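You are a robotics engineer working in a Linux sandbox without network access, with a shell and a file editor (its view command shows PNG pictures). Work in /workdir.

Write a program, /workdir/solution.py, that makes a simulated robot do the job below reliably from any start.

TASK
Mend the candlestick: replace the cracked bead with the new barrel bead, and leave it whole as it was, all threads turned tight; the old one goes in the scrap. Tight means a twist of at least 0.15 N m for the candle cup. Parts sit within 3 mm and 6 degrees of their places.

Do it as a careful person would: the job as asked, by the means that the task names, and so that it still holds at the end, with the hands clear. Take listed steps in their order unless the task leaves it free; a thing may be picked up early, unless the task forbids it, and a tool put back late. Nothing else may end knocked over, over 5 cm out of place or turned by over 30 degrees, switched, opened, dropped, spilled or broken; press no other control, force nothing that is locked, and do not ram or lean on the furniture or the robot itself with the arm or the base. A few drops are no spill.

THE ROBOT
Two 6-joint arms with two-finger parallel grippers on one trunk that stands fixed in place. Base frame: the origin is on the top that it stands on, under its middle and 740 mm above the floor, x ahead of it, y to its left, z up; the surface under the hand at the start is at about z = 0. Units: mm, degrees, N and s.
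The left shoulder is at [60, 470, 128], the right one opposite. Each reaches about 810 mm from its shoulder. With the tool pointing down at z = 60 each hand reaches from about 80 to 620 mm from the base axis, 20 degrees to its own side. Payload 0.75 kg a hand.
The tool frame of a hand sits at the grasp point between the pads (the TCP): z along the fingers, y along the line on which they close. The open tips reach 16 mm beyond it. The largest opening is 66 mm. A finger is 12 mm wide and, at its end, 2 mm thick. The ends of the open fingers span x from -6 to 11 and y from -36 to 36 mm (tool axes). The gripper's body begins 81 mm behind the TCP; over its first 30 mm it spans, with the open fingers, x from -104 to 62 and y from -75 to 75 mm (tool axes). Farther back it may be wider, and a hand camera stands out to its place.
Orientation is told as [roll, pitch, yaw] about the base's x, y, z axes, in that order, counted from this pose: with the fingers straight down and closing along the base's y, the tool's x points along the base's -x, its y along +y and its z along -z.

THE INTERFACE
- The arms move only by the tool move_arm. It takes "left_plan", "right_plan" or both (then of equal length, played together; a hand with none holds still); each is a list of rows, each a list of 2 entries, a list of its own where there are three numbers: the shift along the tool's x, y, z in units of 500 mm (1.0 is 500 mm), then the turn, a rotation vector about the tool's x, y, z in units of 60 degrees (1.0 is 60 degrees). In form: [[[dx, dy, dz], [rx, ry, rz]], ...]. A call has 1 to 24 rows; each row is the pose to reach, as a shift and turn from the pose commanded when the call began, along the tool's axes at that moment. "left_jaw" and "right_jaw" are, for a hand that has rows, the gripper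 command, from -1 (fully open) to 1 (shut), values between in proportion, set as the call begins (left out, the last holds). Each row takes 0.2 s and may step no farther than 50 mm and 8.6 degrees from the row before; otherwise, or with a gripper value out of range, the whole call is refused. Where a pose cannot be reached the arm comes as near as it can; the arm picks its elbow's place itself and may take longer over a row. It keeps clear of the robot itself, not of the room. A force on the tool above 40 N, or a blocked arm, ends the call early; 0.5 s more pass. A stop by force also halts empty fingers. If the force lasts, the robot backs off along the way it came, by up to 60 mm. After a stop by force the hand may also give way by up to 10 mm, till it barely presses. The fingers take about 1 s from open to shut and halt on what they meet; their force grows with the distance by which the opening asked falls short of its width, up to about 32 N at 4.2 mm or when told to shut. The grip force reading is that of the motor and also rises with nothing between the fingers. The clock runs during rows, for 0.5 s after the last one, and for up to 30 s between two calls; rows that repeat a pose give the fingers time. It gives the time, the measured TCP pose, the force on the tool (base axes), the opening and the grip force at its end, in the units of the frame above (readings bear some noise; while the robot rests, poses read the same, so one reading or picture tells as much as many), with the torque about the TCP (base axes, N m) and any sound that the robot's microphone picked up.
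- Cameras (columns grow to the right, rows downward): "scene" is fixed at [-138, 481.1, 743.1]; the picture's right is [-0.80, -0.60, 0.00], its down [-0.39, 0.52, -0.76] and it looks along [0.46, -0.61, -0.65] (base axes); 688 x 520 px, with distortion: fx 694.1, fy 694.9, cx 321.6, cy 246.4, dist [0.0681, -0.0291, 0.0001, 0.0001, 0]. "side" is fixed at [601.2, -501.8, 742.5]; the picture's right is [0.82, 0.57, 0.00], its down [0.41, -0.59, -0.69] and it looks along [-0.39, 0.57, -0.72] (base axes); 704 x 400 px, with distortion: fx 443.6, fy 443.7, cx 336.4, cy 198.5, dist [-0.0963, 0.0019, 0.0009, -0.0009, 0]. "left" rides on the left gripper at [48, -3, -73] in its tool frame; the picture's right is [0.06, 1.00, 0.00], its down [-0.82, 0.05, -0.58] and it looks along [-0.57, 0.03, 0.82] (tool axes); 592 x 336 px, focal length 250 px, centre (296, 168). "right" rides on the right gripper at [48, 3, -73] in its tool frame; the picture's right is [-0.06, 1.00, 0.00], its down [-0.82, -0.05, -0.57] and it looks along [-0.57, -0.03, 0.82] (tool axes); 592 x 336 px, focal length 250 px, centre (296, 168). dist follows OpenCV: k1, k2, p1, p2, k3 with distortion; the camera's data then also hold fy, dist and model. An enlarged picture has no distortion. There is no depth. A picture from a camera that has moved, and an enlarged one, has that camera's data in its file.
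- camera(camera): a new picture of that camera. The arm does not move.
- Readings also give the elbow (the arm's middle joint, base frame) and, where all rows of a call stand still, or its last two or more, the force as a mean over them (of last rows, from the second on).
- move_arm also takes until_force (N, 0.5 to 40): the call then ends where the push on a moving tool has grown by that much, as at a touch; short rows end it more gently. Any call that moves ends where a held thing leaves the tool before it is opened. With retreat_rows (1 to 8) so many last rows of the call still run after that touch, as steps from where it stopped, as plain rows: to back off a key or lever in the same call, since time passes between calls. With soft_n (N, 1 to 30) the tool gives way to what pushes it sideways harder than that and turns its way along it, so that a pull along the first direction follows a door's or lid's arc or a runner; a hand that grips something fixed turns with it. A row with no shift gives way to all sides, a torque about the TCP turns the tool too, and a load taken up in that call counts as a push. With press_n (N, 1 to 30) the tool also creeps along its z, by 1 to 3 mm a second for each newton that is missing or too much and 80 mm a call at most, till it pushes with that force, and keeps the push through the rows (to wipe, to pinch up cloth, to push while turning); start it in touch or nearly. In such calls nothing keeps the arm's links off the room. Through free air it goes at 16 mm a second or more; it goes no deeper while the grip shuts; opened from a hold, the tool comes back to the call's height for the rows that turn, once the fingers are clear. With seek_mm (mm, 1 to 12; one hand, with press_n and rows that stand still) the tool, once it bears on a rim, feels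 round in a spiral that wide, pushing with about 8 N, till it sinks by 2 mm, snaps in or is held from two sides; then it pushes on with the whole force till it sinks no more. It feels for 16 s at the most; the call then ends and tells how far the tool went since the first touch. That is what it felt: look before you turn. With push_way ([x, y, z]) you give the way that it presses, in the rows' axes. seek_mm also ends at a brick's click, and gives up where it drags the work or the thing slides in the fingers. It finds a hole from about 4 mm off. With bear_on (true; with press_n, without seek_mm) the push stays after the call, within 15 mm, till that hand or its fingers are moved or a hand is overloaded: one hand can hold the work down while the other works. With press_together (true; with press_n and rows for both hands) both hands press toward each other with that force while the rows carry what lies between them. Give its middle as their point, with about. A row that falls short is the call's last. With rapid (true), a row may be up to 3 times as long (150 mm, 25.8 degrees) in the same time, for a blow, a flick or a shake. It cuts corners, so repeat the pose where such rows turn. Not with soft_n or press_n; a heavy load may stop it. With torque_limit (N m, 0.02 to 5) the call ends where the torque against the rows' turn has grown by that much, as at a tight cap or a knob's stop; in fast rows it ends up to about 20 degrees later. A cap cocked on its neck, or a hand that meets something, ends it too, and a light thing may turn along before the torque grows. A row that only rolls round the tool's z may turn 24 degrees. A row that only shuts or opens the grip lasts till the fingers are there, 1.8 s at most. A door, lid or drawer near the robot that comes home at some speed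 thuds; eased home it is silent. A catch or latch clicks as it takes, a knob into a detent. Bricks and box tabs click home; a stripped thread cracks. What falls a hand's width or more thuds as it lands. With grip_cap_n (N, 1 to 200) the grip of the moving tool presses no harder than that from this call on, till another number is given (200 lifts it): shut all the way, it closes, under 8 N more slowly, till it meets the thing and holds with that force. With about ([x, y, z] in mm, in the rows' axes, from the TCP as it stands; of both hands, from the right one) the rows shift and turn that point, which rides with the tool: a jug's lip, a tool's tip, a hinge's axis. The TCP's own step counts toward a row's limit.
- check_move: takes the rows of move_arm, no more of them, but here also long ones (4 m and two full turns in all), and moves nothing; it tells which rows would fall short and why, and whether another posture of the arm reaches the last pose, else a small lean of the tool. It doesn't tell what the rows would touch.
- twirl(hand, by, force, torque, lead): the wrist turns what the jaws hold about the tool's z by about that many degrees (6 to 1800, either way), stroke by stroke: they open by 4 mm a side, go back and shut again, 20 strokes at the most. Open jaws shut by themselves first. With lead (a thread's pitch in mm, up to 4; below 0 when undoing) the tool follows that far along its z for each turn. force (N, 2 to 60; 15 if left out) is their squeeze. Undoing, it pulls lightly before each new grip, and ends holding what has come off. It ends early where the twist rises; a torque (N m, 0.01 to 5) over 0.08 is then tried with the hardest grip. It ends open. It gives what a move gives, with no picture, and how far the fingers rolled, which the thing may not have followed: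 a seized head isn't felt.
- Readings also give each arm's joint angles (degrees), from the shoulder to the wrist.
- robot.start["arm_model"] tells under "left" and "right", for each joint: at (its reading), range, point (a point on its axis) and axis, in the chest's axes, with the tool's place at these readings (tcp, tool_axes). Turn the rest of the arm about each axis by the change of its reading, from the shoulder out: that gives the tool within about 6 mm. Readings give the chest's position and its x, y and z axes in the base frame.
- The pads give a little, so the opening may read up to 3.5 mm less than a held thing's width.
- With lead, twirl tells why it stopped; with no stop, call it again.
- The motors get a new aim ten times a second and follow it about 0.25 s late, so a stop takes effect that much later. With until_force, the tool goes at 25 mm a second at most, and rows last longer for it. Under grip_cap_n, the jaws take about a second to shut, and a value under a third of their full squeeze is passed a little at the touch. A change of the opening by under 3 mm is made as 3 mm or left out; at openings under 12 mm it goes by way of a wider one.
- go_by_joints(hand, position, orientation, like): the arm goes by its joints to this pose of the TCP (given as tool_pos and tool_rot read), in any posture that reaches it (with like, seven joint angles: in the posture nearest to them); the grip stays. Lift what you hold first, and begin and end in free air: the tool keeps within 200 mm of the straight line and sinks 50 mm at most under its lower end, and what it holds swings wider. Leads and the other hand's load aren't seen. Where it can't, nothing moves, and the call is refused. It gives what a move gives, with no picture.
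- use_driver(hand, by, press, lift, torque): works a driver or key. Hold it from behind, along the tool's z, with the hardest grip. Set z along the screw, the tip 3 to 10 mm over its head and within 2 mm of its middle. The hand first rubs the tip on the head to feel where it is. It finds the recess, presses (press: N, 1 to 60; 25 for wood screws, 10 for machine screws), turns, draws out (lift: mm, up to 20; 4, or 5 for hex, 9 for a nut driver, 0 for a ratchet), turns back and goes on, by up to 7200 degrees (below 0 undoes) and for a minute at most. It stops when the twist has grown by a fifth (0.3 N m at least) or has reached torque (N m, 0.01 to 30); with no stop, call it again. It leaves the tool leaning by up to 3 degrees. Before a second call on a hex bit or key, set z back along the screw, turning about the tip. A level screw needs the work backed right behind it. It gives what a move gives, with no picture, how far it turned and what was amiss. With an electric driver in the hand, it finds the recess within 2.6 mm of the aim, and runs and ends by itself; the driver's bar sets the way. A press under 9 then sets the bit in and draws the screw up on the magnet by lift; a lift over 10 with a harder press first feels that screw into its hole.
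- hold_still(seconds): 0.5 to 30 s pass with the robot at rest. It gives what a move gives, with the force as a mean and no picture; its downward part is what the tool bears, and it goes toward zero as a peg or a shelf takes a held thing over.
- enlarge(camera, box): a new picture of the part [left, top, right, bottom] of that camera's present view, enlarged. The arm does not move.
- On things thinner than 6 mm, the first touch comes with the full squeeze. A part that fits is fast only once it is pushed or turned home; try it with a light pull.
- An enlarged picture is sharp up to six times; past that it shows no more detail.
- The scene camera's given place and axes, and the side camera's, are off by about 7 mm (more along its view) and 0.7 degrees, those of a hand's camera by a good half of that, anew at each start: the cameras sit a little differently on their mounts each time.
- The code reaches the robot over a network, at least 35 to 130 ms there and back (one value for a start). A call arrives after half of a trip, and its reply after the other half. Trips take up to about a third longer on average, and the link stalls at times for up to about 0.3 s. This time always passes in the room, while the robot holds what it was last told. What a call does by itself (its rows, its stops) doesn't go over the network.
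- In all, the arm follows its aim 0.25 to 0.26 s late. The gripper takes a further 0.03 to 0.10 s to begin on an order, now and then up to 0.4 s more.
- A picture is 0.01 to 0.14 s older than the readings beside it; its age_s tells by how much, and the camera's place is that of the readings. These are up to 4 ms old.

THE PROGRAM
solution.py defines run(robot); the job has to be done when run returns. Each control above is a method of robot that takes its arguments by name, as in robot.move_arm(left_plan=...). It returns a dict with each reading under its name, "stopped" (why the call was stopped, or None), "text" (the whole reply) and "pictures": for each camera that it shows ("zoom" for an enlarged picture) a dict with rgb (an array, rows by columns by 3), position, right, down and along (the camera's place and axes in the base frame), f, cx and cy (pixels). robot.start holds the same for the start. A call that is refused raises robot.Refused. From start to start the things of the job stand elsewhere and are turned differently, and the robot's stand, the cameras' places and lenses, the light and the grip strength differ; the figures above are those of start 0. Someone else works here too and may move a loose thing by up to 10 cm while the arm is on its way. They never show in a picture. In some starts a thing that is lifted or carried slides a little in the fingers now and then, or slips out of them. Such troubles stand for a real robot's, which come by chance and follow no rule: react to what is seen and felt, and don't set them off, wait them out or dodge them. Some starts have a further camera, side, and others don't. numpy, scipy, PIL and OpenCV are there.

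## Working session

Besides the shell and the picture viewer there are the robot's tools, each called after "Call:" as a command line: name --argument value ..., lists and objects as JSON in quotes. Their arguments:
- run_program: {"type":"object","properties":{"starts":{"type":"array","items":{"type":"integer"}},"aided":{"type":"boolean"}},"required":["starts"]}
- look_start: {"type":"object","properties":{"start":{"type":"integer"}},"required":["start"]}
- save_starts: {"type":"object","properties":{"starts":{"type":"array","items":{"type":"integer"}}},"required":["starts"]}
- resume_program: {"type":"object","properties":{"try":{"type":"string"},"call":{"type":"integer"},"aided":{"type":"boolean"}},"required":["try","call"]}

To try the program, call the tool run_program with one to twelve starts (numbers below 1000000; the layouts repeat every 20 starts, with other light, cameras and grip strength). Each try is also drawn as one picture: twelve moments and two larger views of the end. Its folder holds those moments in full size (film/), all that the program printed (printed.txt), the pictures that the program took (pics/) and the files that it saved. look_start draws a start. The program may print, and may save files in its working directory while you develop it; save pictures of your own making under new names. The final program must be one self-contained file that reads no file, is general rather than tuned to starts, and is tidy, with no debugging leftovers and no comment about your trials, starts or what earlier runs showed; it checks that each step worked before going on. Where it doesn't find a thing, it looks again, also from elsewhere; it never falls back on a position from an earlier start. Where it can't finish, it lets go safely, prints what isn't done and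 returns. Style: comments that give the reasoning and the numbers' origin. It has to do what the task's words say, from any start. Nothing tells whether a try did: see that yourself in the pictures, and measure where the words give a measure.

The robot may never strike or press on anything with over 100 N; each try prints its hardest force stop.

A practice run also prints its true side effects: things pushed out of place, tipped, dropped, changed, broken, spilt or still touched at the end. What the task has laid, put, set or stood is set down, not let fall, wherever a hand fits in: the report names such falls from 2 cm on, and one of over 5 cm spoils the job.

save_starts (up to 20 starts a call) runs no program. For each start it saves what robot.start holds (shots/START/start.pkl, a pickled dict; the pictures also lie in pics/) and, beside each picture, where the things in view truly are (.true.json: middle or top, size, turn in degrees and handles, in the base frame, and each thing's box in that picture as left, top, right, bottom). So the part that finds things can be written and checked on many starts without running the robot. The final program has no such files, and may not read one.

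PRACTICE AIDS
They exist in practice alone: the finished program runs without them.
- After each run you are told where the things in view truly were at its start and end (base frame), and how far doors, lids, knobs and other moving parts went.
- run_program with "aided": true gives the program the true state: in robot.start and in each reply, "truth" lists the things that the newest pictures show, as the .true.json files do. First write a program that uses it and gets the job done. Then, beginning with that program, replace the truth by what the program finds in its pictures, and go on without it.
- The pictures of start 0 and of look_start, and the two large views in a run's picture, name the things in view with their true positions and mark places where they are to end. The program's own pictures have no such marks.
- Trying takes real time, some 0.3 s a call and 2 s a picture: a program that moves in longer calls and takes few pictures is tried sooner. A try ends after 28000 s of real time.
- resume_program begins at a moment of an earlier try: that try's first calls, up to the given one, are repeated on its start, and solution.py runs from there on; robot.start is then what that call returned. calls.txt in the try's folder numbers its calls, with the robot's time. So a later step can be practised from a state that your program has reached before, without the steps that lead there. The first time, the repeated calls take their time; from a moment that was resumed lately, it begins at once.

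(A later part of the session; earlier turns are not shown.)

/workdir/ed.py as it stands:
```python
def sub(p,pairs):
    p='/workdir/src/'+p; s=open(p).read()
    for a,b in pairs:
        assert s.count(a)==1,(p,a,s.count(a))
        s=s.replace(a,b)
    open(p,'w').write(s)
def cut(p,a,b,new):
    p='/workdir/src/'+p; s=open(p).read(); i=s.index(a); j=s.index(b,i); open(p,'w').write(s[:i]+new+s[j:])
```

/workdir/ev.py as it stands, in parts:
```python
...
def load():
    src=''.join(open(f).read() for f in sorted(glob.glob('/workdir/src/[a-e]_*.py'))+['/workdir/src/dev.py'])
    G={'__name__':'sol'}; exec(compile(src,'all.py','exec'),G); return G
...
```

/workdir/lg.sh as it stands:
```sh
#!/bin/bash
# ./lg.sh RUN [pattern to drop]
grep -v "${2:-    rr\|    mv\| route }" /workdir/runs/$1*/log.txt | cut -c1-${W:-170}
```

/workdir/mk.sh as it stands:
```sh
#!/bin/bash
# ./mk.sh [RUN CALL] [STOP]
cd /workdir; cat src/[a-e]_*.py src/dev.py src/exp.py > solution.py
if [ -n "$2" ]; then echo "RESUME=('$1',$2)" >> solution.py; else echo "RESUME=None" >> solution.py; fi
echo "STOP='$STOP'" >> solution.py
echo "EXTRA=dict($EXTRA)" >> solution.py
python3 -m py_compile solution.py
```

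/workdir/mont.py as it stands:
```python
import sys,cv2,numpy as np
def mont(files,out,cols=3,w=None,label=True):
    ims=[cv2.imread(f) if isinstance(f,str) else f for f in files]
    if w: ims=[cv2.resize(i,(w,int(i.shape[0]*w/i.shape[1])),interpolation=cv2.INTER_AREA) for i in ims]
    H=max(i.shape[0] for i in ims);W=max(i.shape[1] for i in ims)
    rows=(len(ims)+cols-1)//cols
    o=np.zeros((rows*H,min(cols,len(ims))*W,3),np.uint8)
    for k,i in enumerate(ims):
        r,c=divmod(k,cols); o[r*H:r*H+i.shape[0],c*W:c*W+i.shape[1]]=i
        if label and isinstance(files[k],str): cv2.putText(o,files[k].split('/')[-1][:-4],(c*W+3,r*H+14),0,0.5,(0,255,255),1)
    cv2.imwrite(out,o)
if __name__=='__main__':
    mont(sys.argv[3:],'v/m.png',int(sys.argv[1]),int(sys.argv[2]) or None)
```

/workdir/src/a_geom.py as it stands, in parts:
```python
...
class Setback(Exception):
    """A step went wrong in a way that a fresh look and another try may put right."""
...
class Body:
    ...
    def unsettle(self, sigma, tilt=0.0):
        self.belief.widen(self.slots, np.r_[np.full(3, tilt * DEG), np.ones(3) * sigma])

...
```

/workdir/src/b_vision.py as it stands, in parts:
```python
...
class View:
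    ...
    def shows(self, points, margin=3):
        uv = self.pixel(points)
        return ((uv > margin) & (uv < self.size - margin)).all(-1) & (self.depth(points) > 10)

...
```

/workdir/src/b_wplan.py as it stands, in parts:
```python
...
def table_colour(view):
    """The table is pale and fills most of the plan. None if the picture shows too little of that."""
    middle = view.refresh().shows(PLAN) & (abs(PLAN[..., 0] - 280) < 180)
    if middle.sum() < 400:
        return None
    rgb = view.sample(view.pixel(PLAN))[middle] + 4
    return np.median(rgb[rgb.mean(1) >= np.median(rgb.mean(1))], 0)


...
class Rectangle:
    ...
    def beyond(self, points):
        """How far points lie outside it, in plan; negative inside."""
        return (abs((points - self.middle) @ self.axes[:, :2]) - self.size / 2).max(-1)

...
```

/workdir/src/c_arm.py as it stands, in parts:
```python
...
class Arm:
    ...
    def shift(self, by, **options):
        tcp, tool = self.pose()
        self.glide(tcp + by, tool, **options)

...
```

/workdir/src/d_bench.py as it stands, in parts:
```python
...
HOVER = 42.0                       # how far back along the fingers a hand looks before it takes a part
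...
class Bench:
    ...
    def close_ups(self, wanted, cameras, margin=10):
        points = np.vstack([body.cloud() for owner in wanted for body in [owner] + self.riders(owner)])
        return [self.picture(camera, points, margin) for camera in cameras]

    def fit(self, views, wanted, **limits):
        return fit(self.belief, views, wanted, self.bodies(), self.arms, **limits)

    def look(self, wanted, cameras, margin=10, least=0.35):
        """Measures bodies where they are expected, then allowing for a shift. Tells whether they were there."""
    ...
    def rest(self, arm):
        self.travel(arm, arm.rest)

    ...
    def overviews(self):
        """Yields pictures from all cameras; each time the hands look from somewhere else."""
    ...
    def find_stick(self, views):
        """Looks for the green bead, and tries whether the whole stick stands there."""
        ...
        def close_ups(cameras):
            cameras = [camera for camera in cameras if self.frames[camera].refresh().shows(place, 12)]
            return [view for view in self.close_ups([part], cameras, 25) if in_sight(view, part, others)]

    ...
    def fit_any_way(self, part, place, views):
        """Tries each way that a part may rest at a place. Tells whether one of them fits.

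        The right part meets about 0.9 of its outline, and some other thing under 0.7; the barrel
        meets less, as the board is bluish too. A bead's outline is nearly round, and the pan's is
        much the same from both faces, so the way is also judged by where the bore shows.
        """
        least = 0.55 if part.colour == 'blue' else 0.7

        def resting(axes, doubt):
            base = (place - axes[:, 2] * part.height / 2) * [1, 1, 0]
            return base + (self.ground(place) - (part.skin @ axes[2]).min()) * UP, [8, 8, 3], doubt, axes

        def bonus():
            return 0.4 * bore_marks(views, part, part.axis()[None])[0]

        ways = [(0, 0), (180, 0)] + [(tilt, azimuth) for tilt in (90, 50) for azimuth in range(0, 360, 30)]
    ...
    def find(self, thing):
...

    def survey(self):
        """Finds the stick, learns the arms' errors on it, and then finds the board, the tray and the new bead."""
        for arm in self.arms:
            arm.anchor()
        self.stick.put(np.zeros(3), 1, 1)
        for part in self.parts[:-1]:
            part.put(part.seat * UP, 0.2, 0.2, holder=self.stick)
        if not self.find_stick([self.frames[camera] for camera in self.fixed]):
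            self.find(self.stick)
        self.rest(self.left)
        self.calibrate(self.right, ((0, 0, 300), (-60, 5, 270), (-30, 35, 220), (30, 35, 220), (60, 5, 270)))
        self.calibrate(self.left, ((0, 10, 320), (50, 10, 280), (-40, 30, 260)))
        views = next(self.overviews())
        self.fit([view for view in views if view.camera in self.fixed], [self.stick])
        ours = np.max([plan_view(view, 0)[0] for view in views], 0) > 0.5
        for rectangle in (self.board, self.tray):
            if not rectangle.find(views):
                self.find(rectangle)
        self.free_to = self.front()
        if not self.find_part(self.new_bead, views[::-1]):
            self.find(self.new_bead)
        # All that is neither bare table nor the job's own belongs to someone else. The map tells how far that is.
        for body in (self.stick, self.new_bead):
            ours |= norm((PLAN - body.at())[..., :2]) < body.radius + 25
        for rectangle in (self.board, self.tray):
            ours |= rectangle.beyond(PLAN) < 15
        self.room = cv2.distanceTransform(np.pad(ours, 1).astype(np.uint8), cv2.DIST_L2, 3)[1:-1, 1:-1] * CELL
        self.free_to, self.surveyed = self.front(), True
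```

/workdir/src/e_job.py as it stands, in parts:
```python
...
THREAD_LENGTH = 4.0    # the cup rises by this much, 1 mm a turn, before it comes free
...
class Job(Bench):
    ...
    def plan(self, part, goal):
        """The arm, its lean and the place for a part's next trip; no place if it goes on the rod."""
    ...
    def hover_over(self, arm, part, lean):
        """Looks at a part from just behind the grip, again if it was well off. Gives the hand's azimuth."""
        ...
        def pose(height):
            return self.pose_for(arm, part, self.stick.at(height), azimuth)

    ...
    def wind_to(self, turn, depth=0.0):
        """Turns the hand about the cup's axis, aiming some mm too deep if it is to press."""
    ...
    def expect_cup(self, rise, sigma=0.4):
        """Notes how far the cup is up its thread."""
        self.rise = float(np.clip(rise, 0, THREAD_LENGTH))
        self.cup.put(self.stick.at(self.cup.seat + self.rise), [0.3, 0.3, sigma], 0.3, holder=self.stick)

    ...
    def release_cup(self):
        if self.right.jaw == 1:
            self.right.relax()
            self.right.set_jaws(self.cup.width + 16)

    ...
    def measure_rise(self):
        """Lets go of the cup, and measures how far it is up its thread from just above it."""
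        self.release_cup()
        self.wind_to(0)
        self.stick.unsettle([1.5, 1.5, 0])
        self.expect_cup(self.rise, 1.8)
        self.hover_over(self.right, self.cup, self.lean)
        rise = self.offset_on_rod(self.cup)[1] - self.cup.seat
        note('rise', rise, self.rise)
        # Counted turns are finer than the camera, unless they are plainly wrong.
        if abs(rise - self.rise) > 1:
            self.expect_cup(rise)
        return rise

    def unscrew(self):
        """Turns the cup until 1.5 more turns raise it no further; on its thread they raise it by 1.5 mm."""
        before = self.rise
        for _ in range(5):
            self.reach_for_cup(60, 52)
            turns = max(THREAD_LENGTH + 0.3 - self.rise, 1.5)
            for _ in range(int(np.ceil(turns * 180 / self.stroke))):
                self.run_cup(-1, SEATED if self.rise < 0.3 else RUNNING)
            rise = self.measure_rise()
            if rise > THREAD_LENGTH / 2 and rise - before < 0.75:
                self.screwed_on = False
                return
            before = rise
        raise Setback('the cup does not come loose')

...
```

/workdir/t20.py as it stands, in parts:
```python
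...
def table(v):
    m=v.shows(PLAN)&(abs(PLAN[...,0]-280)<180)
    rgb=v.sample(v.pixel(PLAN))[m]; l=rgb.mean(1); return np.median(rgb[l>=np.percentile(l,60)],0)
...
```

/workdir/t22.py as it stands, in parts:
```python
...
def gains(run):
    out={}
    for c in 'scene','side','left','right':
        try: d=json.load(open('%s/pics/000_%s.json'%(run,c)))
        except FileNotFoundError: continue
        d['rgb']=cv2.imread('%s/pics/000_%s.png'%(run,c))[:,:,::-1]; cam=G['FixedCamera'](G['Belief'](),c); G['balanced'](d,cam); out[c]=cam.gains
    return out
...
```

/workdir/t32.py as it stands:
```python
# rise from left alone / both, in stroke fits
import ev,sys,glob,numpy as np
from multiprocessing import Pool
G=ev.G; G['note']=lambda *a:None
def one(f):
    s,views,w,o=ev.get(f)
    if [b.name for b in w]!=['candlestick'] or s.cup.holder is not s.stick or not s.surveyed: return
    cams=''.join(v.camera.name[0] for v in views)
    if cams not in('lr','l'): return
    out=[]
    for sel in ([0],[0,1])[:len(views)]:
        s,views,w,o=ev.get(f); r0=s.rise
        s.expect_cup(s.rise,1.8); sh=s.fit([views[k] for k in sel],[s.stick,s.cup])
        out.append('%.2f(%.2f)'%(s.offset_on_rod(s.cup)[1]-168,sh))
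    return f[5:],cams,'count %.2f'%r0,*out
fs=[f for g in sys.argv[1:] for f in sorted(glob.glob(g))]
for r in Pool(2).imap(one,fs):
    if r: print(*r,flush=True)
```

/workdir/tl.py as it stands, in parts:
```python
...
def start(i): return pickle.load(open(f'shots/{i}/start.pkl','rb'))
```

```bash
cd /workdir && python3 t32.py 'runs/048_start94/fits/*.pkl' 'runs/048_start214/fits/*.pkl' 'runs/048_start92/fits/*.pkl' > v/t32.txt; sed 's/048_start//; s/\/fits//; s/.pkl//; s/count //' v/t32.txt | paste - - - 
```

```text
94/016 lr 0.00 -0.00(0.00) -0.59(0.81)	94/018 lr 0.33 0.33(0.00) -0.52(0.80)	94/020 lr 0.67 0.67(0.00) -0.17(0.78)
94/022 lr 1.00 1.00(0.00) -0.10(0.80)	94/024 lr 1.34 1.34(0.00) 0.27(0.80)	94/026 lr 1.67 1.67(0.00) 0.68(0.82)
94/028 lr 2.01 2.01(0.00) 0.99(0.77)	94/030 lr 2.34 2.34(0.00) 1.34(0.79)	94/032 lr 2.68 2.68(0.00) 1.81(0.77)
94/034 lr 3.01 3.01(0.00) 2.21(0.77)	94/036 lr 3.35 3.35(0.00) 2.42(0.78)	94/038 lr 3.68 3.68(0.00) 2.79(0.78)
94/040 lr 4.00 4.00(0.00) 3.16(0.76)	94/044 lr 1.90 1.90(0.00) 3.22(0.83)	94/046 lr 2.24 2.24(0.00) 3.12(0.78)
94/048 lr 2.57 2.57(0.00) 3.04(0.78)	94/050 lr 2.91 2.91(0.00) 3.09(0.76)	94/052 lr 3.24 3.24(0.00) 3.07(0.76)
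94/054 lr 3.58 3.58(0.00) 3.05(0.76)	94/056 lr 3.91 3.91(0.00) 3.16(0.80)	94/058 lr 4.00 4.00(0.00) 3.20(0.77)
94/062 lr 1.82 1.82(0.00) 3.17(0.80)	94/064 lr 2.16 2.16(0.00) 3.15(0.79)	94/066 lr 2.49 2.49(0.00) 3.01(0.77)
94/068 lr 2.83 2.83(0.00) 3.07(0.77)	94/070 lr 3.16 3.16(0.00) 2.97(0.78)	94/072 lr 3.50 3.50(0.00) 3.06(0.77)
94/074 lr 3.83 3.83(0.00) 3.14(0.77)	94/076 lr 4.00 4.00(0.00) 2.96(0.75)	94/080 lr 1.70 1.70(0.00) 2.91(0.77)
94/082 lr 2.03 2.03(0.00) 3.00(0.77)	94/084 lr 2.37 2.37(0.00) 3.06(0.80)	94/086 lr 2.70 2.70(0.00) 2.91(0.76)
94/088 lr 3.04 3.04(0.00) 3.03(0.74)	94/090 lr 3.37 3.37(0.00) 2.93(0.77)	94/092 lr 3.70 3.70(0.00) 3.05(0.76)
94/094 lr 4.00 4.00(0.00) 3.08(0.75)	94/098 lr 1.87 1.87(0.00) 3.02(0.80)	94/100 lr 2.21 2.21(0.00) 3.05(0.80)
94/102 lr 2.54 2.54(0.00) 3.09(0.79)	94/104 lr 2.88 2.88(0.00) 2.98(0.78)	94/106 lr 3.21 3.21(0.00) 2.95(0.77)
94/108 lr 3.54 3.54(0.00) 3.02(0.77)	94/110 lr 3.88 3.88(0.00) 3.08(0.79)	94/112 lr 4.00 4.00(0.00) 3.15(0.80)
94/120 lr 1.68 1.68(0.00) 3.05(0.77)	94/122 lr 2.02 2.02(0.00) 3.29(0.78)	94/124 lr 2.35 2.35(0.00) 2.95(0.79)
94/126 lr 2.69 2.69(0.00) 3.03(0.78)	94/128 lr 3.02 3.02(0.00) 2.94(0.78)	94/130 lr 3.36 3.36(0.00) 2.99(0.73)
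94/132 lr 3.69 3.69(0.00) 3.01(0.77)	94/134 lr 4.00 4.00(0.00) 2.91(0.79)	94/138 lr 4.00 4.00(0.00) 2.94(0.77)
94/140 lr 4.00 4.00(0.00) 3.00(0.80)	94/142 lr 4.00 4.00(0.00) 3.22(0.82)	94/144 lr 4.00 4.00(0.00) 3.08(0.76)
94/146 lr 4.00 4.00(0.00) 2.98(0.77)	94/366 lr 4.00 4.19(0.93) 3.66(0.73)	94/368 lr 3.67 3.87(0.94) 3.37(0.77)
94/370 lr 3.33 3.48(0.94) 3.21(0.74)	94/372 lr 3.00 3.26(0.93) 2.86(0.70)	94/374 lr 2.66 2.91(0.92) 2.59(0.74)
94/376 lr 2.33 2.56(0.92) 2.33(0.68)	94/378 lr 1.99 2.22(0.89) 2.00(0.74)	94/380 lr 1.66 1.86(0.89) 1.66(0.73)
94/382 lr 1.32 1.54(0.92) 1.28(0.69)	94/384 lr 0.99 1.17(0.89) 0.96(0.68)	94/386 lr 0.66 0.82(0.89) 0.54(0.71)
94/390 lr 0.00 0.22(0.91) 0.13(0.84)	94/392 lr 0.00 0.29(0.92) 0.11(0.84)	94/394 lr 0.00 0.08(0.86) -0.03(0.83)
94/396 lr 0.00 -0.03(0.85) -0.12(0.84)	214/016 lr 0.00 -0.00(0.00) -0.63(0.85)	214/018 lr 0.33 0.33(0.00) -0.67(0.84)
214/020 lr 0.67 0.67(0.00) -0.21(0.81)	214/022 lr 1.00 1.00(0.00) 0.03(0.84)	214/024 lr 1.34 1.34(0.00) 0.32(0.83)
214/026 lr 1.67 1.67(0.00) 0.73(0.83)	214/028 lr 2.01 2.01(0.00) 1.10(0.81)	214/030 lr 2.34 2.34(0.00) 1.45(0.83)
214/032 lr 2.68 2.68(0.00) 1.76(0.83)	214/034 lr 3.01 3.01(0.00) 2.22(0.80)	214/036 lr 3.34 3.34(0.00) 2.53(0.78)
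214/038 lr 3.68 3.68(0.00) 2.93(0.80)	214/040 lr 4.00 4.00(0.00) 3.31(0.80)	214/044 lr 2.27 2.27(0.00) 3.35(0.74)
214/046 lr 2.61 2.61(0.00) 3.26(0.76)	214/048 lr 2.94 2.94(0.00) 3.26(0.76)	214/050 lr 3.27 3.27(0.00) 3.18(0.76)
214/052 lr 3.61 3.61(0.00) 3.30(0.79)	214/054 lr 3.94 3.94(0.00) 3.21(0.76)	214/056 lr 4.00 4.00(0.00) 3.26(0.75)
214/160 lr 2.37 4.20(0.89) 3.70(0.70)	214/162 lr 2.04 3.99(0.88) 3.35(0.69)	214/164 lr 1.71 3.61(0.87) 2.79(0.72)
214/166 lr 1.37 3.20(0.88) 2.41(0.68)	214/168 lr 1.04 2.95(0.87) 2.05(0.73)	214/170 lr 0.71 2.51(0.86) 1.58(0.69)
214/174 lr 0.37 1.91(0.88) 1.83(0.84)	214/176 lr 0.20 1.91(0.76) 1.59(0.85)	214/178 lr 0.04 1.75(0.80) 1.43(0.83)
214/180 lr 0.00 1.30(0.87) 1.26(0.84)	214/182 lr 0.00 1.29(0.85) 1.19(0.84)	214/184 lr 0.00 1.04(0.78) 0.91(0.83)
214/186 lr 0.00 0.77(0.85) 0.74(0.84)	214/188 lr 0.00 0.55(0.85) 0.47(0.85)	214/190 lr 0.00 0.43(0.82) 0.36(0.83)
214/192 lr 0.00 0.43(0.81) 0.25(0.84)	214/194 lr 0.00 0.27(0.81) -0.05(0.84)	214/196 lr 0.00 0.10(0.84) -0.09(0.84)
214/206 lr 0.00 0.03(0.81) -0.11(0.84)	214/208 lr 0.00 0.26(0.78) -0.12(0.84)	214/210 lr 0.00 0.03(0.81) -0.16(0.85)
92/018 l 0.00 -0.23(0.70)	92/019 l 0.89 0.69(0.65)	92/020 l 1.78 1.64(0.75)
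92/021 l 2.66 2.52(0.70)	92/022 l 3.55 3.48(0.75)	92/025 l 4.00 4.19(0.85)
92/026 l 4.00 3.79(0.70)	92/225 l 4.00 4.73(0.40)	92/226 l 3.11 3.81(0.40)
92/227 l 2.22 2.98(0.40)	92/228 l 1.34 1.34(0.00)	92/229 l 0.45 0.45(0.00)
```

```bash
cd /workdir && python3 mont.py 6 300 runs/048_start94/dbg/040.jpg runs/048_start94/dbg/041.jpg runs/048_start94/dbg/366.jpg runs/048_start214/dbg/040.jpg runs/048_start214/dbg/160.jpg runs/048_start92/dbg/226.jpg
```

```text
(no output)
```

View /workdir/v/m.png

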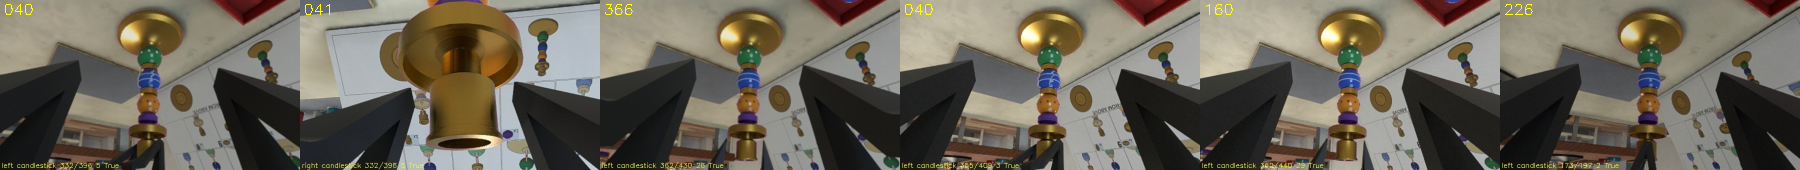

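```bash
cd /workdir && python3 - <<'E'
from ed import *
sub('e_job.py',[
('''        """Lets go of the cup, and measures how far it is up its thread from just above it."""
        self.release_cup()
        self.wind_to(0)
        self.stick.unsettle([1.5, 1.5, 0])
        self.expect_cup(self.rise, 1.8)
        self.hover_over(self.right, self.cup, self.lean)
''','''        """Draws the fingers clear of the cup and measures how far it is up its thread, which shows best from the side."""
        self.release_cup()
        self.wind_to(0)
        self.right.shift(-HOVER * self.right.pose()[1][:, 2])
        self.stick.unsettle([1.5, 1.5, 0])
        self.expect_cup(self.rise, 1.8)
        if not any(self.look([self.stick, self.cup], cameras, least=0.5) for cameras in ([self.left], self.arms)):
            raise Setback('the candle cup is not seen on the stick')
'''),
('''                self.screwed_on = False
                return
''','''                self.screwed_on = False
                return self.expect_cup(THREAD_LENGTH)
'''),
])
sub('d_bench.py',[
('''        The right part meets about 0.9 of its outline, and some other thing under 0.7; the barrel
        meets less, as the board is bluish too. A bead's outline is nearly round, and the pan's is
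        much the same from both faces, so the way is also judged by where the bore shows.
        """
        least = 0.55 if part.colour == 'blue' else 0.7
''','''        The right part meets about 0.9 of its outline, and some other thing under 0.7. The barrel meets
        less, as the board is bluish too and its glaze mirrors the tray. A bead's outline is nearly round,
        and the pan's is much the same from both faces, so the way is also judged by where the bore shows.
        """
        least = 0.7 if part.colour != 'blue' else 0.4 if self.tray.beyond(place) < 0 else 0.55
'''),
('''        if not self.find_stick([self.frames[camera] for camera in self.fixed]):
            self.find(self.stick)
        self.rest(self.left)
''','''        if not self.find_stick([self.frames[camera] for camera in self.fixed]):
            self.find(self.stick)
        self.rest(self.left)
        self.calibrate_fixed()
'''),
('''        views = next(self.overviews())
        self.fit([view for view in views if view.camera in self.fixed], [self.stick])
''','''        views = next(self.overviews())
        self.calibrate_fixed()
'''),
('''    def survey(self):
''','''    def calibrate_fixed(self):
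        """Learns the fixed cameras' errors on the stick; one by one, as an arm may be in the way of either."""
        for view in self.close_ups([self.stick], self.fixed, 35):
            self.fit([view], [self.stick], least=0.45)

    def survey(self):
'''),
])
E
cat > t33.py <<'E'
import ev,glob,pickle,numpy as np
G=ev.G
for d in sorted(glob.glob('shots/*/start.pkl')):
    s=pickle.load(open(d,'rb')); out=[]
    for n,p in s['pictures'].items():
        if n in('scene','side'):
            c=G['FixedCamera'](G['Belief'](),n); t=G['table_colour'](G['View'](p,c))
            out.append('%s %s'%(n,None if t is None else (t-4).astype(int)))
        else:
            out.append('%s %s'%(n,np.percentile(p['rgb'].reshape(-1,3),75,axis=0).astype(int)))
    print(d[6:-10],*out)
E
python3 t33.py
```

```text
0 scene [168 168 151] right [149 149 142] left [145 150 146] side [169 172 159]
1 scene [177 178 164] right [145 145 137] left [167 165 149] side [181 163 139]
10 scene [181 179 165] right [178 175 160] left [139 140 129] side [162 163 145]
100 scene [166 156 135] right [152 149 137] left [155 159 148] side [161 163 147]
11 scene [167 163 150] right [188 183 171] left [170 174 163] side [179 180 169]
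12 scene [186 183 163] right [171 169 155] left [136 138 133] side [164 168 159]
13 scene [167 169 152] right [170 171 158] left [168 170 155] side [168 162 142]
14 scene [183 176 157] right [165 162 146] left [173 174 162] side [177 176 159]
15 scene [190 196 183] right [178 178 166] left [167 171 161] side [155 156 146]
16 scene [155 157 143] right [164 160 141] left [149 153 148] side [151 161 154]
17 scene [188 185 168] right [183 188 176] left [158 164 157] side [200 204 189]
18 scene [162 176 171] right [185 184 167] left [189 189 177] side [174 180 168]
19 scene [160 162 147] right [154 158 143] left [162 160 148] side [151 148 129]
2 scene [176 172 152] right [192 180 154] left [168 176 166] side [163 156 139]
3 scene [180 187 170] right [154 160 150] left [156 158 148] side [164 161 144]
4 scene [156 154 142] right [176 172 161] left [173 171 153] side [168 169 158]
5 scene [198 209 199] right [183 183 167] left [157 157 145] side [188 189 171]
5000 scene [175 171 155] right [160 156 145] left [145 146 139] side [173 171 153]
5001 scene [162 164 145] right [161 161 148] left [154 158 147] side [160 161 149]
5002 scene [165 170 157] right [166 170 161] left [156 158 149] side [157 163 152]
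5003 scene [160 166 157] right [181 188 177] left [144 154 148] side [154 159 146]
5004 scene [191 191 173] right [185 187 171] left [152 157 149] side [171 183 173]
5005 scene [184 175 154] right [139 146 140] left [171 179 174] side [164 160 144]
5006 scene [170 174 163] right [175 175 160] left [144 147 142] side [140 151 143]
5007 scene [162 163 149] right [159 159 145] left [164 166 155] side [198 204 194]
5008 scene [175 175 159] right [160 159 149] left [142 139 126] side [169 165 151]
5009 scene [153 155 139] right [193 189 167] left [152 157 152] side [180 175 154]
5010 scene [177 177 161] right [181 183 169] left [172 179 169] side [196 196 182]
5011 scene [190 187 169] right [123 117 109] left [197 200 187] side [183 181 161]
5012 scene [168 168 157] right [178 176 166] left [159 163 156] side [183 182 167]
5013 scene [163 177 172] right [181 172 153] left [186 180 167] side [173 170 152]
5014 scene [168 173 167] right [167 166 152] left [161 168 161] side [186 183 163]
5015 scene [166 167 153] right [186 189 177] left [168 170 159] side [178 174 160]
5016 scene [155 153 138] right [157 161 149] left [165 167 155] side [167 166 148]
5017 scene [205 208 192] right [181 182 172] left [126 135 130] side [152 150 135]
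5018 scene [156 155 141] right [181 183 170] left [155 160 154] side [159 161 146]
5019 scene [169 182 176] right [171 172 156] left [165 176 168] side [161 163 148]
6 scene [187 181 157] right [174 179 167] left [165 177 169] side [170 168 152]
7 scene [171 172 153] right [233 229 214] left [160 157 143] side [171 178 165]
8 scene [171 171 153] right [172 176 165] left [163 169 160] side [174 168 148]
9 scene [180 180 162] right [166 168 157] left [164 167 157] side [173 174 161]
```

```bash
cd /workdir && cat t29.py | head -40; ls runs/042_start100/pics | head -30
```

```text
import ev,glob,sys,json,os,re,numpy as np,cv2
G=ev.G; last={}
def note(k,*a):
    if k=='rectangle': last['s']=a[2]
G['note']=note
for run in sorted(glob.glob('runs/02[67]_*')+glob.glob('runs/034_*')+glob.glob('runs/040_*')+['runs/045_start100']):
    cks=sorted(int(f[:-4]) for f in os.listdir(run+'/ck') if f[:-4]!='0')
    job,_,d=G['_U'](open(run+'/ck/%d.pkl'%cks[0],'rb')).load()
    names=sorted(os.path.basename(f)[:-4] for f in glob.glob(run+'/pics/*.png') if 'zoom' not in f)
    names=[n for n in names if int(n[:3])>(190 if '045' in run else 5)][:len(job.fixed)+2]
    views=[]
    for n in names:
        cam=[c for c in job.fixed+job.arms if c.name==n[4:]][0]; cam.__dict__.setdefault('gains',np.ones(3))
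        f=run+'/pics/'+n; p=json.load(open(f+'.json')); p['rgb']=cv2.imread(f+'.png')[:,:,::-1]; views.append(G['View'](p,cam).refresh())
    st=int(run.split('start')[1]); T={}
    for f in glob.glob('shots/%d/pics/*.true.json'%(5000+st%20)):
        j=json.load(open(f))
        for t in (j if isinstance(j,list) else j.get('things',[])): T[t['name']]=t
    off=job.stick.at()[:2]-np.array(T['green ball bead']['centre'][:2])
    out=[]
    for r,t in ((job.tray,T.get('scrap tray') or T.get('scrap')),(job.board,T.get('bead board') or dict(centre=np.array(T['green ball bead']['centre'])+[-5,-215,0],yaw=-90))):
        r.find(views); c=np.array(t.get('centre',t.get('top'))[:2])
        out.append('%s e%s yaw%4d s%.2f'%(r.name[:5],np.round(r.middle[:2]-off-c).astype(int),(G['heading'](r.axes[:,0])-t['yaw']+90)%180-90,last['s']))
    print(run[5:],*out,sep='\t')
000_left.json
000_left.png
000_right.json
000_right.png
000_scene.json
000_scene.png
000_side.json
000_side.png
003_zoom.json
003_zoom.png
007_zoom.json
007_zoom.png
008_zoom.json
008_zoom.png
010_zoom.json
010_zoom.png
013_zoom.json
013_zoom.png
017_zoom.json
017_zoom.png
019_zoom.json
019_zoom.png
023_zoom.json
023_zoom.png
024_zoom.json
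024_zoom.png
027_zoom.json
027_zoom.png
031_zoom.json
031_zoom.png
```

```bash
cd /workdir && cat > t34.py <<'E'
import ev,glob,json,os,cv2,numpy as np
G=ev.G; rows=[]
for run in sorted(glob.glob('runs/0[34]*')):
    names=sorted(os.path.basename(f)[:-4] for f in glob.glob(run+'/pics/*.png') if 'zoom' not in f)
    for n in [n for n in names if int(n[:3])<45]:
        f=run+'/pics/'+n; p=json.load(open(f+'.json')); p['rgb']=cv2.imread(f+'.png')[:,:,::-1]
        t=G['table_colour'](G['View'](p,G['FixedCamera'](G['Belief'](),n)))
        if t is not None: rows.append((int(t.max()-4),(t-4).astype(int).tolist(),f))
rows.sort(reverse=True); print(len(rows)); [print(r) for r in rows[:14]]; [print(r) for r in rows[-4:]]
E
python3 t34.py
```

```text
468
(254, [254, 254, 254], 'runs/048_start92/pics/039_side')
(254, [254, 254, 254], 'runs/048_start92/pics/035_side')
(254, [254, 254, 254], 'runs/048_start92/pics/000_side')
(254, [254, 254, 254], 'runs/041_start92/pics/035_side')
(254, [254, 254, 254], 'runs/041_start92/pics/000_side')
(211, [211, 203, 181], 'runs/042_start104/pics/000_right')
(211, [211, 203, 180], 'runs/041_start93/pics/034_scene')
(210, [210, 208, 192], 'runs/039_start79/pics/000_left')
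(209, [209, 207, 186], 'runs/039_start79/pics/034_scene')
(209, [209, 205, 185], 'runs/039_start79/pics/000_scene')
(209, [206, 209, 192], 'runs/042_start123/pics/034_scene')
(207, [207, 207, 186], 'runs/041_start93/pics/036_left')
(205, [205, 199, 177], 'runs/041_start93/pics/000_scene')
(205, [154, 196, 205], 'runs/040_start74/pics/034_scene')
(135, [134, 135, 121], 'runs/041_start92/pics/036_left')
(135, [128, 135, 125], 'runs/040_start72/pics/037_right')
(135, [128, 135, 125], 'runs/039_start72/pics/037_right')
(130, [130, 130, 117], 'runs/048_start92/pics/040_left')
```

```bash
cd /workdir && python3 mont.py 2 700 runs/048_start92/pics/035_side.png runs/048_start92/pics/034_scene.png runs/040_start74/pics/034_scene.png runs/048_start92/pics/000_side.png
```

```text
(no output)
```

View /workdir/v/m.png

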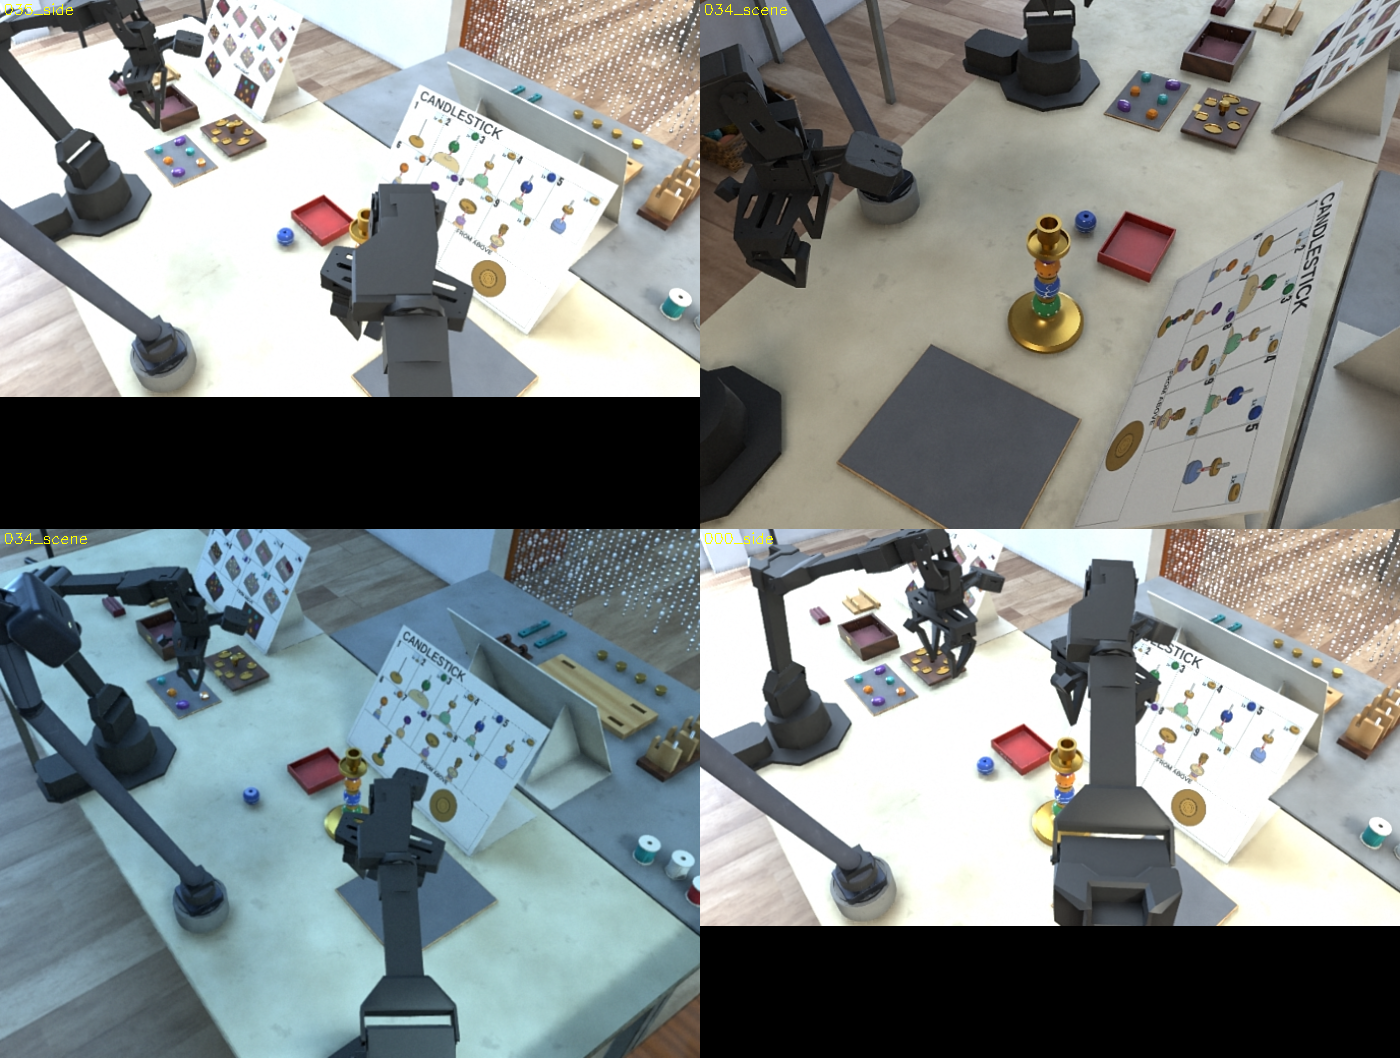

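```bash
cd /workdir && python3 - <<'E'
from ed import *
sub('b_wplan.py',[
('''    """The table is pale and fills most of the plan. None if the picture shows too little of that."""
''','''    """The table is pale and fills most of the plan. None if a picture shows too little of it, or is glaring."""
'''),
('''    return np.median(rgb[rgb.mean(1) >= np.median(rgb.mean(1))], 0)
''','''    table = np.median(rgb[rgb.mean(1) >= np.median(rgb.mean(1))], 0)
    return table if table.max() < 255 * view.camera.gains.min() else None
'''),
])
E
python3 t34.py | head -4; python3 fin.py; STOP='take off the candle cup' EXTRA="fits=0" ./mk.sh
```

```text
463
(211, [211, 203, 181], 'runs/042_start104/pics/000_right')
(211, [211, 203, 180], 'runs/041_start93/pics/034_scene')
(210, [210, 208, 192], 'runs/039_start79/pics/000_left')
unused camera_pose view
unused attrs set()
2091 lines; long: []
```

Call:
run_program --starts '[92,94]'

```text
start 92: the program ran to its end; ended at 179 s after 121 calls; force stops 0; side effects: none; picture: runs/049_start92/film.png
truly, at the start (base frame, mm): green ball bead middle [355.0, -90.0, 46.0], turned -90.0 degrees; brass spacer middle [355.0, -90.0, 68.0], turned -90.0 degrees; barrel bead middle [321.0, 113.0, 15.0], turned -103.0 degrees; brass spacer middle [355.0, -90.0, 110.0], turned -90.0 degrees; orange ball bead middle [355.0, -90.0, 129.0], turned -90.0 degrees; purple cone bead middle [355.0, -90.0, 153.0], turned -90.0 degrees; drip pan middle [355.0, -90.0, 170.0], turned -90.0 degrees; candle cup middle [355.0, -90.0, 188.0], turned -90.0 degrees; cracked bead middle [355.0, -90.0, 89.0], turned -90.0 degrees; scrap top [415.0, 110.0, 4.0], turned -90.0 degrees; scrap tray middle [415.0, 110.0, 11.0], turned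 -90.0 degrees; candlestick foot middle [355.0, -90.0, 88.0], turned -90.0 degrees; bead board middle [350.0, -305.0, 3.0], turned -90.0 degrees; leaflet middle [604.0, -127.0, 133.0], turned -87.0 degrees; oval stone middle [243.0, 452.0, 14.0], turned -112.0 degrees; square stone middle [303.0, 452.0, 13.0], turned -101.0 degrees
truly, at the end (base frame, mm): green ball bead middle [355.0, -90.0, 46.0], turned -90.0 degrees; brass spacer middle [355.0, -90.0, 68.0], turned -90.0 degrees; barrel bead middle [321.0, 113.0, 15.0], turned -103.0 degrees; brass spacer middle [355.0, -90.0, 110.0], turned -90.0 degrees; orange ball bead middle [355.0, -90.0, 130.0], turned -90.0 degrees; purple cone bead middle [355.0, -90.0, 153.0], turned -90.0 degrees; drip pan middle [355.0, -90.0, 170.0], turned -90.0 degrees; candle cup middle [355.0, -90.0, 192.0], turned -25.0 degrees; cracked bead middle [355.0, -90.0, 89.0], turned -90.0 degrees; scrap top [415.0, 110.0, 4.0], turned -90.0 degrees; candlestick foot middle [355.0, -90.0, 88.0], turned -90.0 degrees; scrap tray middle [415.0, 110.0, 11.0], turned -90.0 degrees; leaflet middle [604.0, -127.0, 133.0], turned -87.0 degrees; bead board middle [350.0, -305.0, 3.0], turned -90.0 degrees; oval stone middle [243.0, 452.0, 14.0], turned -112.0 degrees; square stone middle [303.0, 452.0, 13.0], turned -101.0 degrees

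start 94: the program ran to its end; ended at 323 s after 179 calls; force stops 0; side effects: none; picture: runs/049_start94/film.png
truly, at the start (base frame, mm): green ball bead middle [355.0, 10.0, 46.0], turned -90.0 degrees; brass spacer middle [355.0, 10.0, 68.0], turned -90.0 degrees; barrel bead middle [221.0, 190.0, 15.0], turned 93.0 degrees; brass spacer middle [355.0, 10.0, 110.0], turned -90.0 degrees; orange ball bead middle [355.0, 10.0, 129.0], turned -90.0 degrees; purple cone bead middle [355.0, 10.0, 153.0], turned -90.0 degrees; drip pan middle [355.0, 10.0, 170.0], turned -90.0 degrees; candle cup middle [355.0, 10.0, 188.0], turned -90.0 degrees; cracked bead middle [355.0, 10.0, 89.0], turned -90.0 degrees; scrap top [386.0, 175.0, 4.0], turned 178.0 degrees; scrap tray middle [386.0, 175.0, 11.0], turned 178.0 degrees; candlestick foot middle [355.0, 10.0, 88.0], turned -90.0 degrees; bead board middle [350.0, -205.0, 3.0], turned -90.0 degrees; leaflet middle [592.0, 15.0, 133.0], turned -90.0 degrees
truly, at the end (base frame, mm): green ball bead middle [357.0, 10.0, 46.0], turned -88.0 degrees; brass spacer middle [357.0, 10.0, 68.0], turned -88.0 degrees; barrel bead middle [221.0, 190.0, 15.0], turned 93.0 degrees; brass spacer middle [357.0, 10.0, 110.0], turned -88.0 degrees; orange ball bead middle [357.0, 10.0, 130.0], turned -88.0 degrees; purple cone bead middle [357.0, 10.0, 153.0], turned -88.0 degrees; drip pan middle [357.0, 10.0, 170.0], turned -88.0 degrees; candle cup middle [357.0, 11.0, 192.0], turned -75.0 degrees; cracked bead middle [357.0, 10.0, 89.0], turned -88.0 degrees; scrap top [386.0, 175.0, 4.0], turned 178.0 degrees; candlestick foot middle [357.0, 10.0, 88.0], turned -88.0 degrees; scrap tray middle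 [386.0, 175.0, 11.0], turned 178.0 degrees; leaflet middle [592.0, 15.0, 133.0], turned -90.0 degrees; bead board middle [350.0, -205.0, 3.0], turned -90.0 degrees; oval stone middle [243.0, 552.0, 14.0], turned -112.0 degrees; square stone middle [303.0, 552.0, 13.0], turned -101.0 degrees
```

```bash
cd /workdir; ./lg.sh 049_start92 | cut -c1-130; ./lg.sh 049_start94 '    rr\|    mv\| route \| stroke \| lr ok'| cut -c1-130
```

```text
[0 0] ===== look over the table
[3 2]   fit [1] s ok 272/327 s8 stick [358.0 -94.7  -0.0] 0.0
[6 5]   fit [2] s ok 272/333 s2 stick [358.2 -94.2  -0.0] 0.0
[6 5]   fit [3] s ok 141/200 s2 stick [358.3 -92.9  -0.0] 0.0
[8 9]   fingers 4 right True 0.71 0 [-0.1  0.1  0.1] [-0.5 -1.1  7.4]
[9 9]   fit [5] r ok 152/202 s6 stick [350.7 -93.3  -0.0] 0.0
[11 13]   fit [6] r ok 197/237 s8 stick [347.2 -93.9  -0.0] 0.0
[13 17]   fit [7] r ok 174/208 s5 stick [348.1 -93.0  -0.0] 0.0
[16 24]   fit [8] r ok 169/209 s5 stick [347.8 -93.6  -0.0] 0.0
[18 27]   fit [9] r ok 181/244 s3 stick [347.8 -93.8  -0.0] 0.0
[21 35]   fingers 10 left True 0.72 0 [ 0.0  0.1 -0.0] [ 2.8 -0.5 -0.3]
[22 35]   fit [11] l ok 158/193 s1 stick [348.8 -94.6  -0.0] 0.0
[24 39]   fit [12] l ok 175/208 s1 stick [349.5 -95.0  -0.0] 0.0
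[27 46]   fit [13] l ok 173/205 s1 stick [350.0 -95.7  -0.0] 0.0
[34 51]   fit [14] s ok 274/333 s1 stick [349.9 -95.7  -0.0] 0.0
[34 51]   fit [15] s BAD 28/188 s0 stick [350.0 -95.7  -0.0] 0.0
[34 51] rectangle [240.0 200.0] [ 344.0 -312.0    0.0] 0.90
[34 51] rectangle [110.0  90.0] [412.0 104.0   0.0] 0.96
[35 51]   fit [16] l ok 74/78 s0  bead [318.9 107.4  -0.0] 0.0
[35 51] ===== unscrew the candle cup
[35 51] lean 0 160.00
[39 62]   fit [17] r ok 200/245 43/63 s12 stick [349.6 -96.4  -0.0] 0.0; e cup [349.5 -96.4 168.4] 0.0
[43 68] reached candle cup [ 0.5 -0.7 -1.3]
[45 70]   fit [18] l ok 171/198 s3 stick [350.1 -96.3  -0.0] 0.0
[45 70] stroke [350.1 -96.3  -0.0] [ 0.2 -1.0 -3.1] 0.29 0.00
[53 82]   fit [19] l ok 174/199 s2 stick [350.2 -96.2  -0.0] 0.0
[53 82] stroke [350.2 -96.2  -0.0] [-0.6  1.2 -3.5] 1.69 0.89
[63 96]   fit [20] l ok 181/203 s1 stick [350.5 -96.4  -0.0] 0.0
[63 96] stroke [350.5 -96.4  -0.0] [0.6 1.5 0.5] 0.89 1.78
[72 110]   fit [21] l ok 179/200 s1 stick [350.5 -96.6  -0.0] 0.0
[72 110] stroke [350.5 -96.6  -0.0] [0.2 2.3 1.6] 0.98 2.66
[83 126]   fit [22] l ok 178/200 s1 stick [350.5 -96.4  -0.0] 0.0
[83 126] stroke [350.5 -96.4  -0.0] [-0.5  1.1  4.0] 0.98 3.55
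[94 141]   fit [23] l ok 187/212 25/28 s2 stick [350.5 -96.4  -0.0] 0.0; e cup [350.3 -96.6 172.2] 0.1
[94 141] rise 4.25 4.00
[94 141] lean 0 160.00
[96 143]   fit [24] r ok 196/239 46/63 s7 stick [350.1 -96.5  -0.0] 0.0; e cup [349.9 -96.7 172.2] 0.1
[98 146] reached candle cup [ 0.2 -1.0 -0.1]
[100 148]   fit [25] l ok 177/201 s1 stick [350.3 -96.5  -0.0] 0.0
[100 148] stroke [350.3 -96.5  -0.0] [-1.4 -1.5  2.4] 0.15 4.00
[111 165]   fit [26] l ok 174/197 s2 stick [350.3 -96.3  -0.0] 0.0
[111 165] stroke [350.3 -96.3  -0.0] [-1.8  0.1 -0.7] 0.70 4.00
[121 179]   fit [27] l ok 189/212 26/28 s2 stick [350.3 -96.4  -0.0] 0.0; e cup [350.0 -96.6 172.0] 0.1
[121 179] rise 4.01 4.00
[121 179] ===== take off the candle cup
[0 0] ===== look over the table
[3 2]   fit [1] s ok 271/329 s8 stick [356.6  22.6   0.0] 0.0
[6 5]   fit [2] s ok 269/320 s3 stick [356.2  22.7   0.0] 0.0
[6 5]   fit [3] s ok 160/180 s2 stick [358.6  15.5   0.0] 0.0
[8 9]   fingers 4 right True 0.71 0 [ 0.0  0.0 -0.0] [-2.8 -0.9  1.4]
[9 9]   fit [5] r ok 151/207 s2 stick [357.5   9.7  -0.0] 0.0
[11 13]   fit [6] r ok 188/222 s5 stick [356.3   9.2   0.0] 0.0
[13 17]   fit [7] r ok 164/209 s3 stick [357.3  10.9   0.0] 0.0
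[16 24]   fit [8] r ok 169/209 s2 stick [357.8  11.3   0.0] 0.0
[18 28]   fit [9] r ok 183/247 s2 stick [357.9  11.2   0.0] 0.0
[21 35]   fingers 10 left True 0.72 0 [-0.1 -0.0  0.1] [-1.0 -0.4 -4.6]
[22 35]   fit [11] l ok 160/194 s2 stick [356.3  12.4  -0.0] 0.0
[24 39]   fit [12] l ok 190/238 s6 stick [354.6  12.6   0.0] 0.0
[27 46]   fit [13] l ok 172/208 s2 stick [354.2  12.9   0.0] 0.0
[34 51]   fit [14] s ok 269/320 s1 stick [354.4  12.9   0.0] 0.0
[34 51]   fit [15] s ok 157/182 s0 stick [354.4  12.9   0.0] 0.0
[34 51] rectangle [240.0 200.0] [ 348.0 -200.0    0.0] 0.9147337
[34 51] rectangle [110.0  90.0] [384.0 180.0   0.0] 0.9471738
[35 51]   fit [16] l ok 68/81 s1  bead [216.1 192.3   0.0] 0.0
[35 51] ===== unscrew the candle cup
[35 51] lean 40 60
[39 61]   fit [17] r ok 149/209 50/70 s11 stick [353.8  13.7  -0.0] 0.0; e cup [353.7  13.8 168.2] 0.1
[41 65] reached candle cup [ 1.2  0.2 -0.9]
[135 245]   fit [44] l ok 200/218 28/28 s0 stick [356.2  13.8  -0.0] 0.0; e cup [356.3  13.8 172.2] 0.0
[135 245] rise 4.20 4.00
[135 245] lean 40 60
[137 247]   fit [45] r ok 138/165 53/77 s7 stick [356.4  13.0  -0.0] 0.0; e cup [356.5  13.3 172.1] 0.1
[140 251] reached candle cup [ 0.3  0.2 -0.2]
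[179 323]   fit [56] l ok 201/219 28/28 s0 stick [357.2  14.1  -0.0] 0.0; e cup [357.2  14.1 172.3] 0.0
[179 323] rise 4.35 4.00
[179 323] ===== take off the candle cup
```

```bash
cd /workdir && python3 fin.py && cp solution.py final_050.py && cp -r src src_bak_050 && md5sum solution.py
```

```text
unused camera_pose view
unused attrs set()
2091 lines; long: []
ef016c6971435cf69905d418acce44a9  solution.py
```

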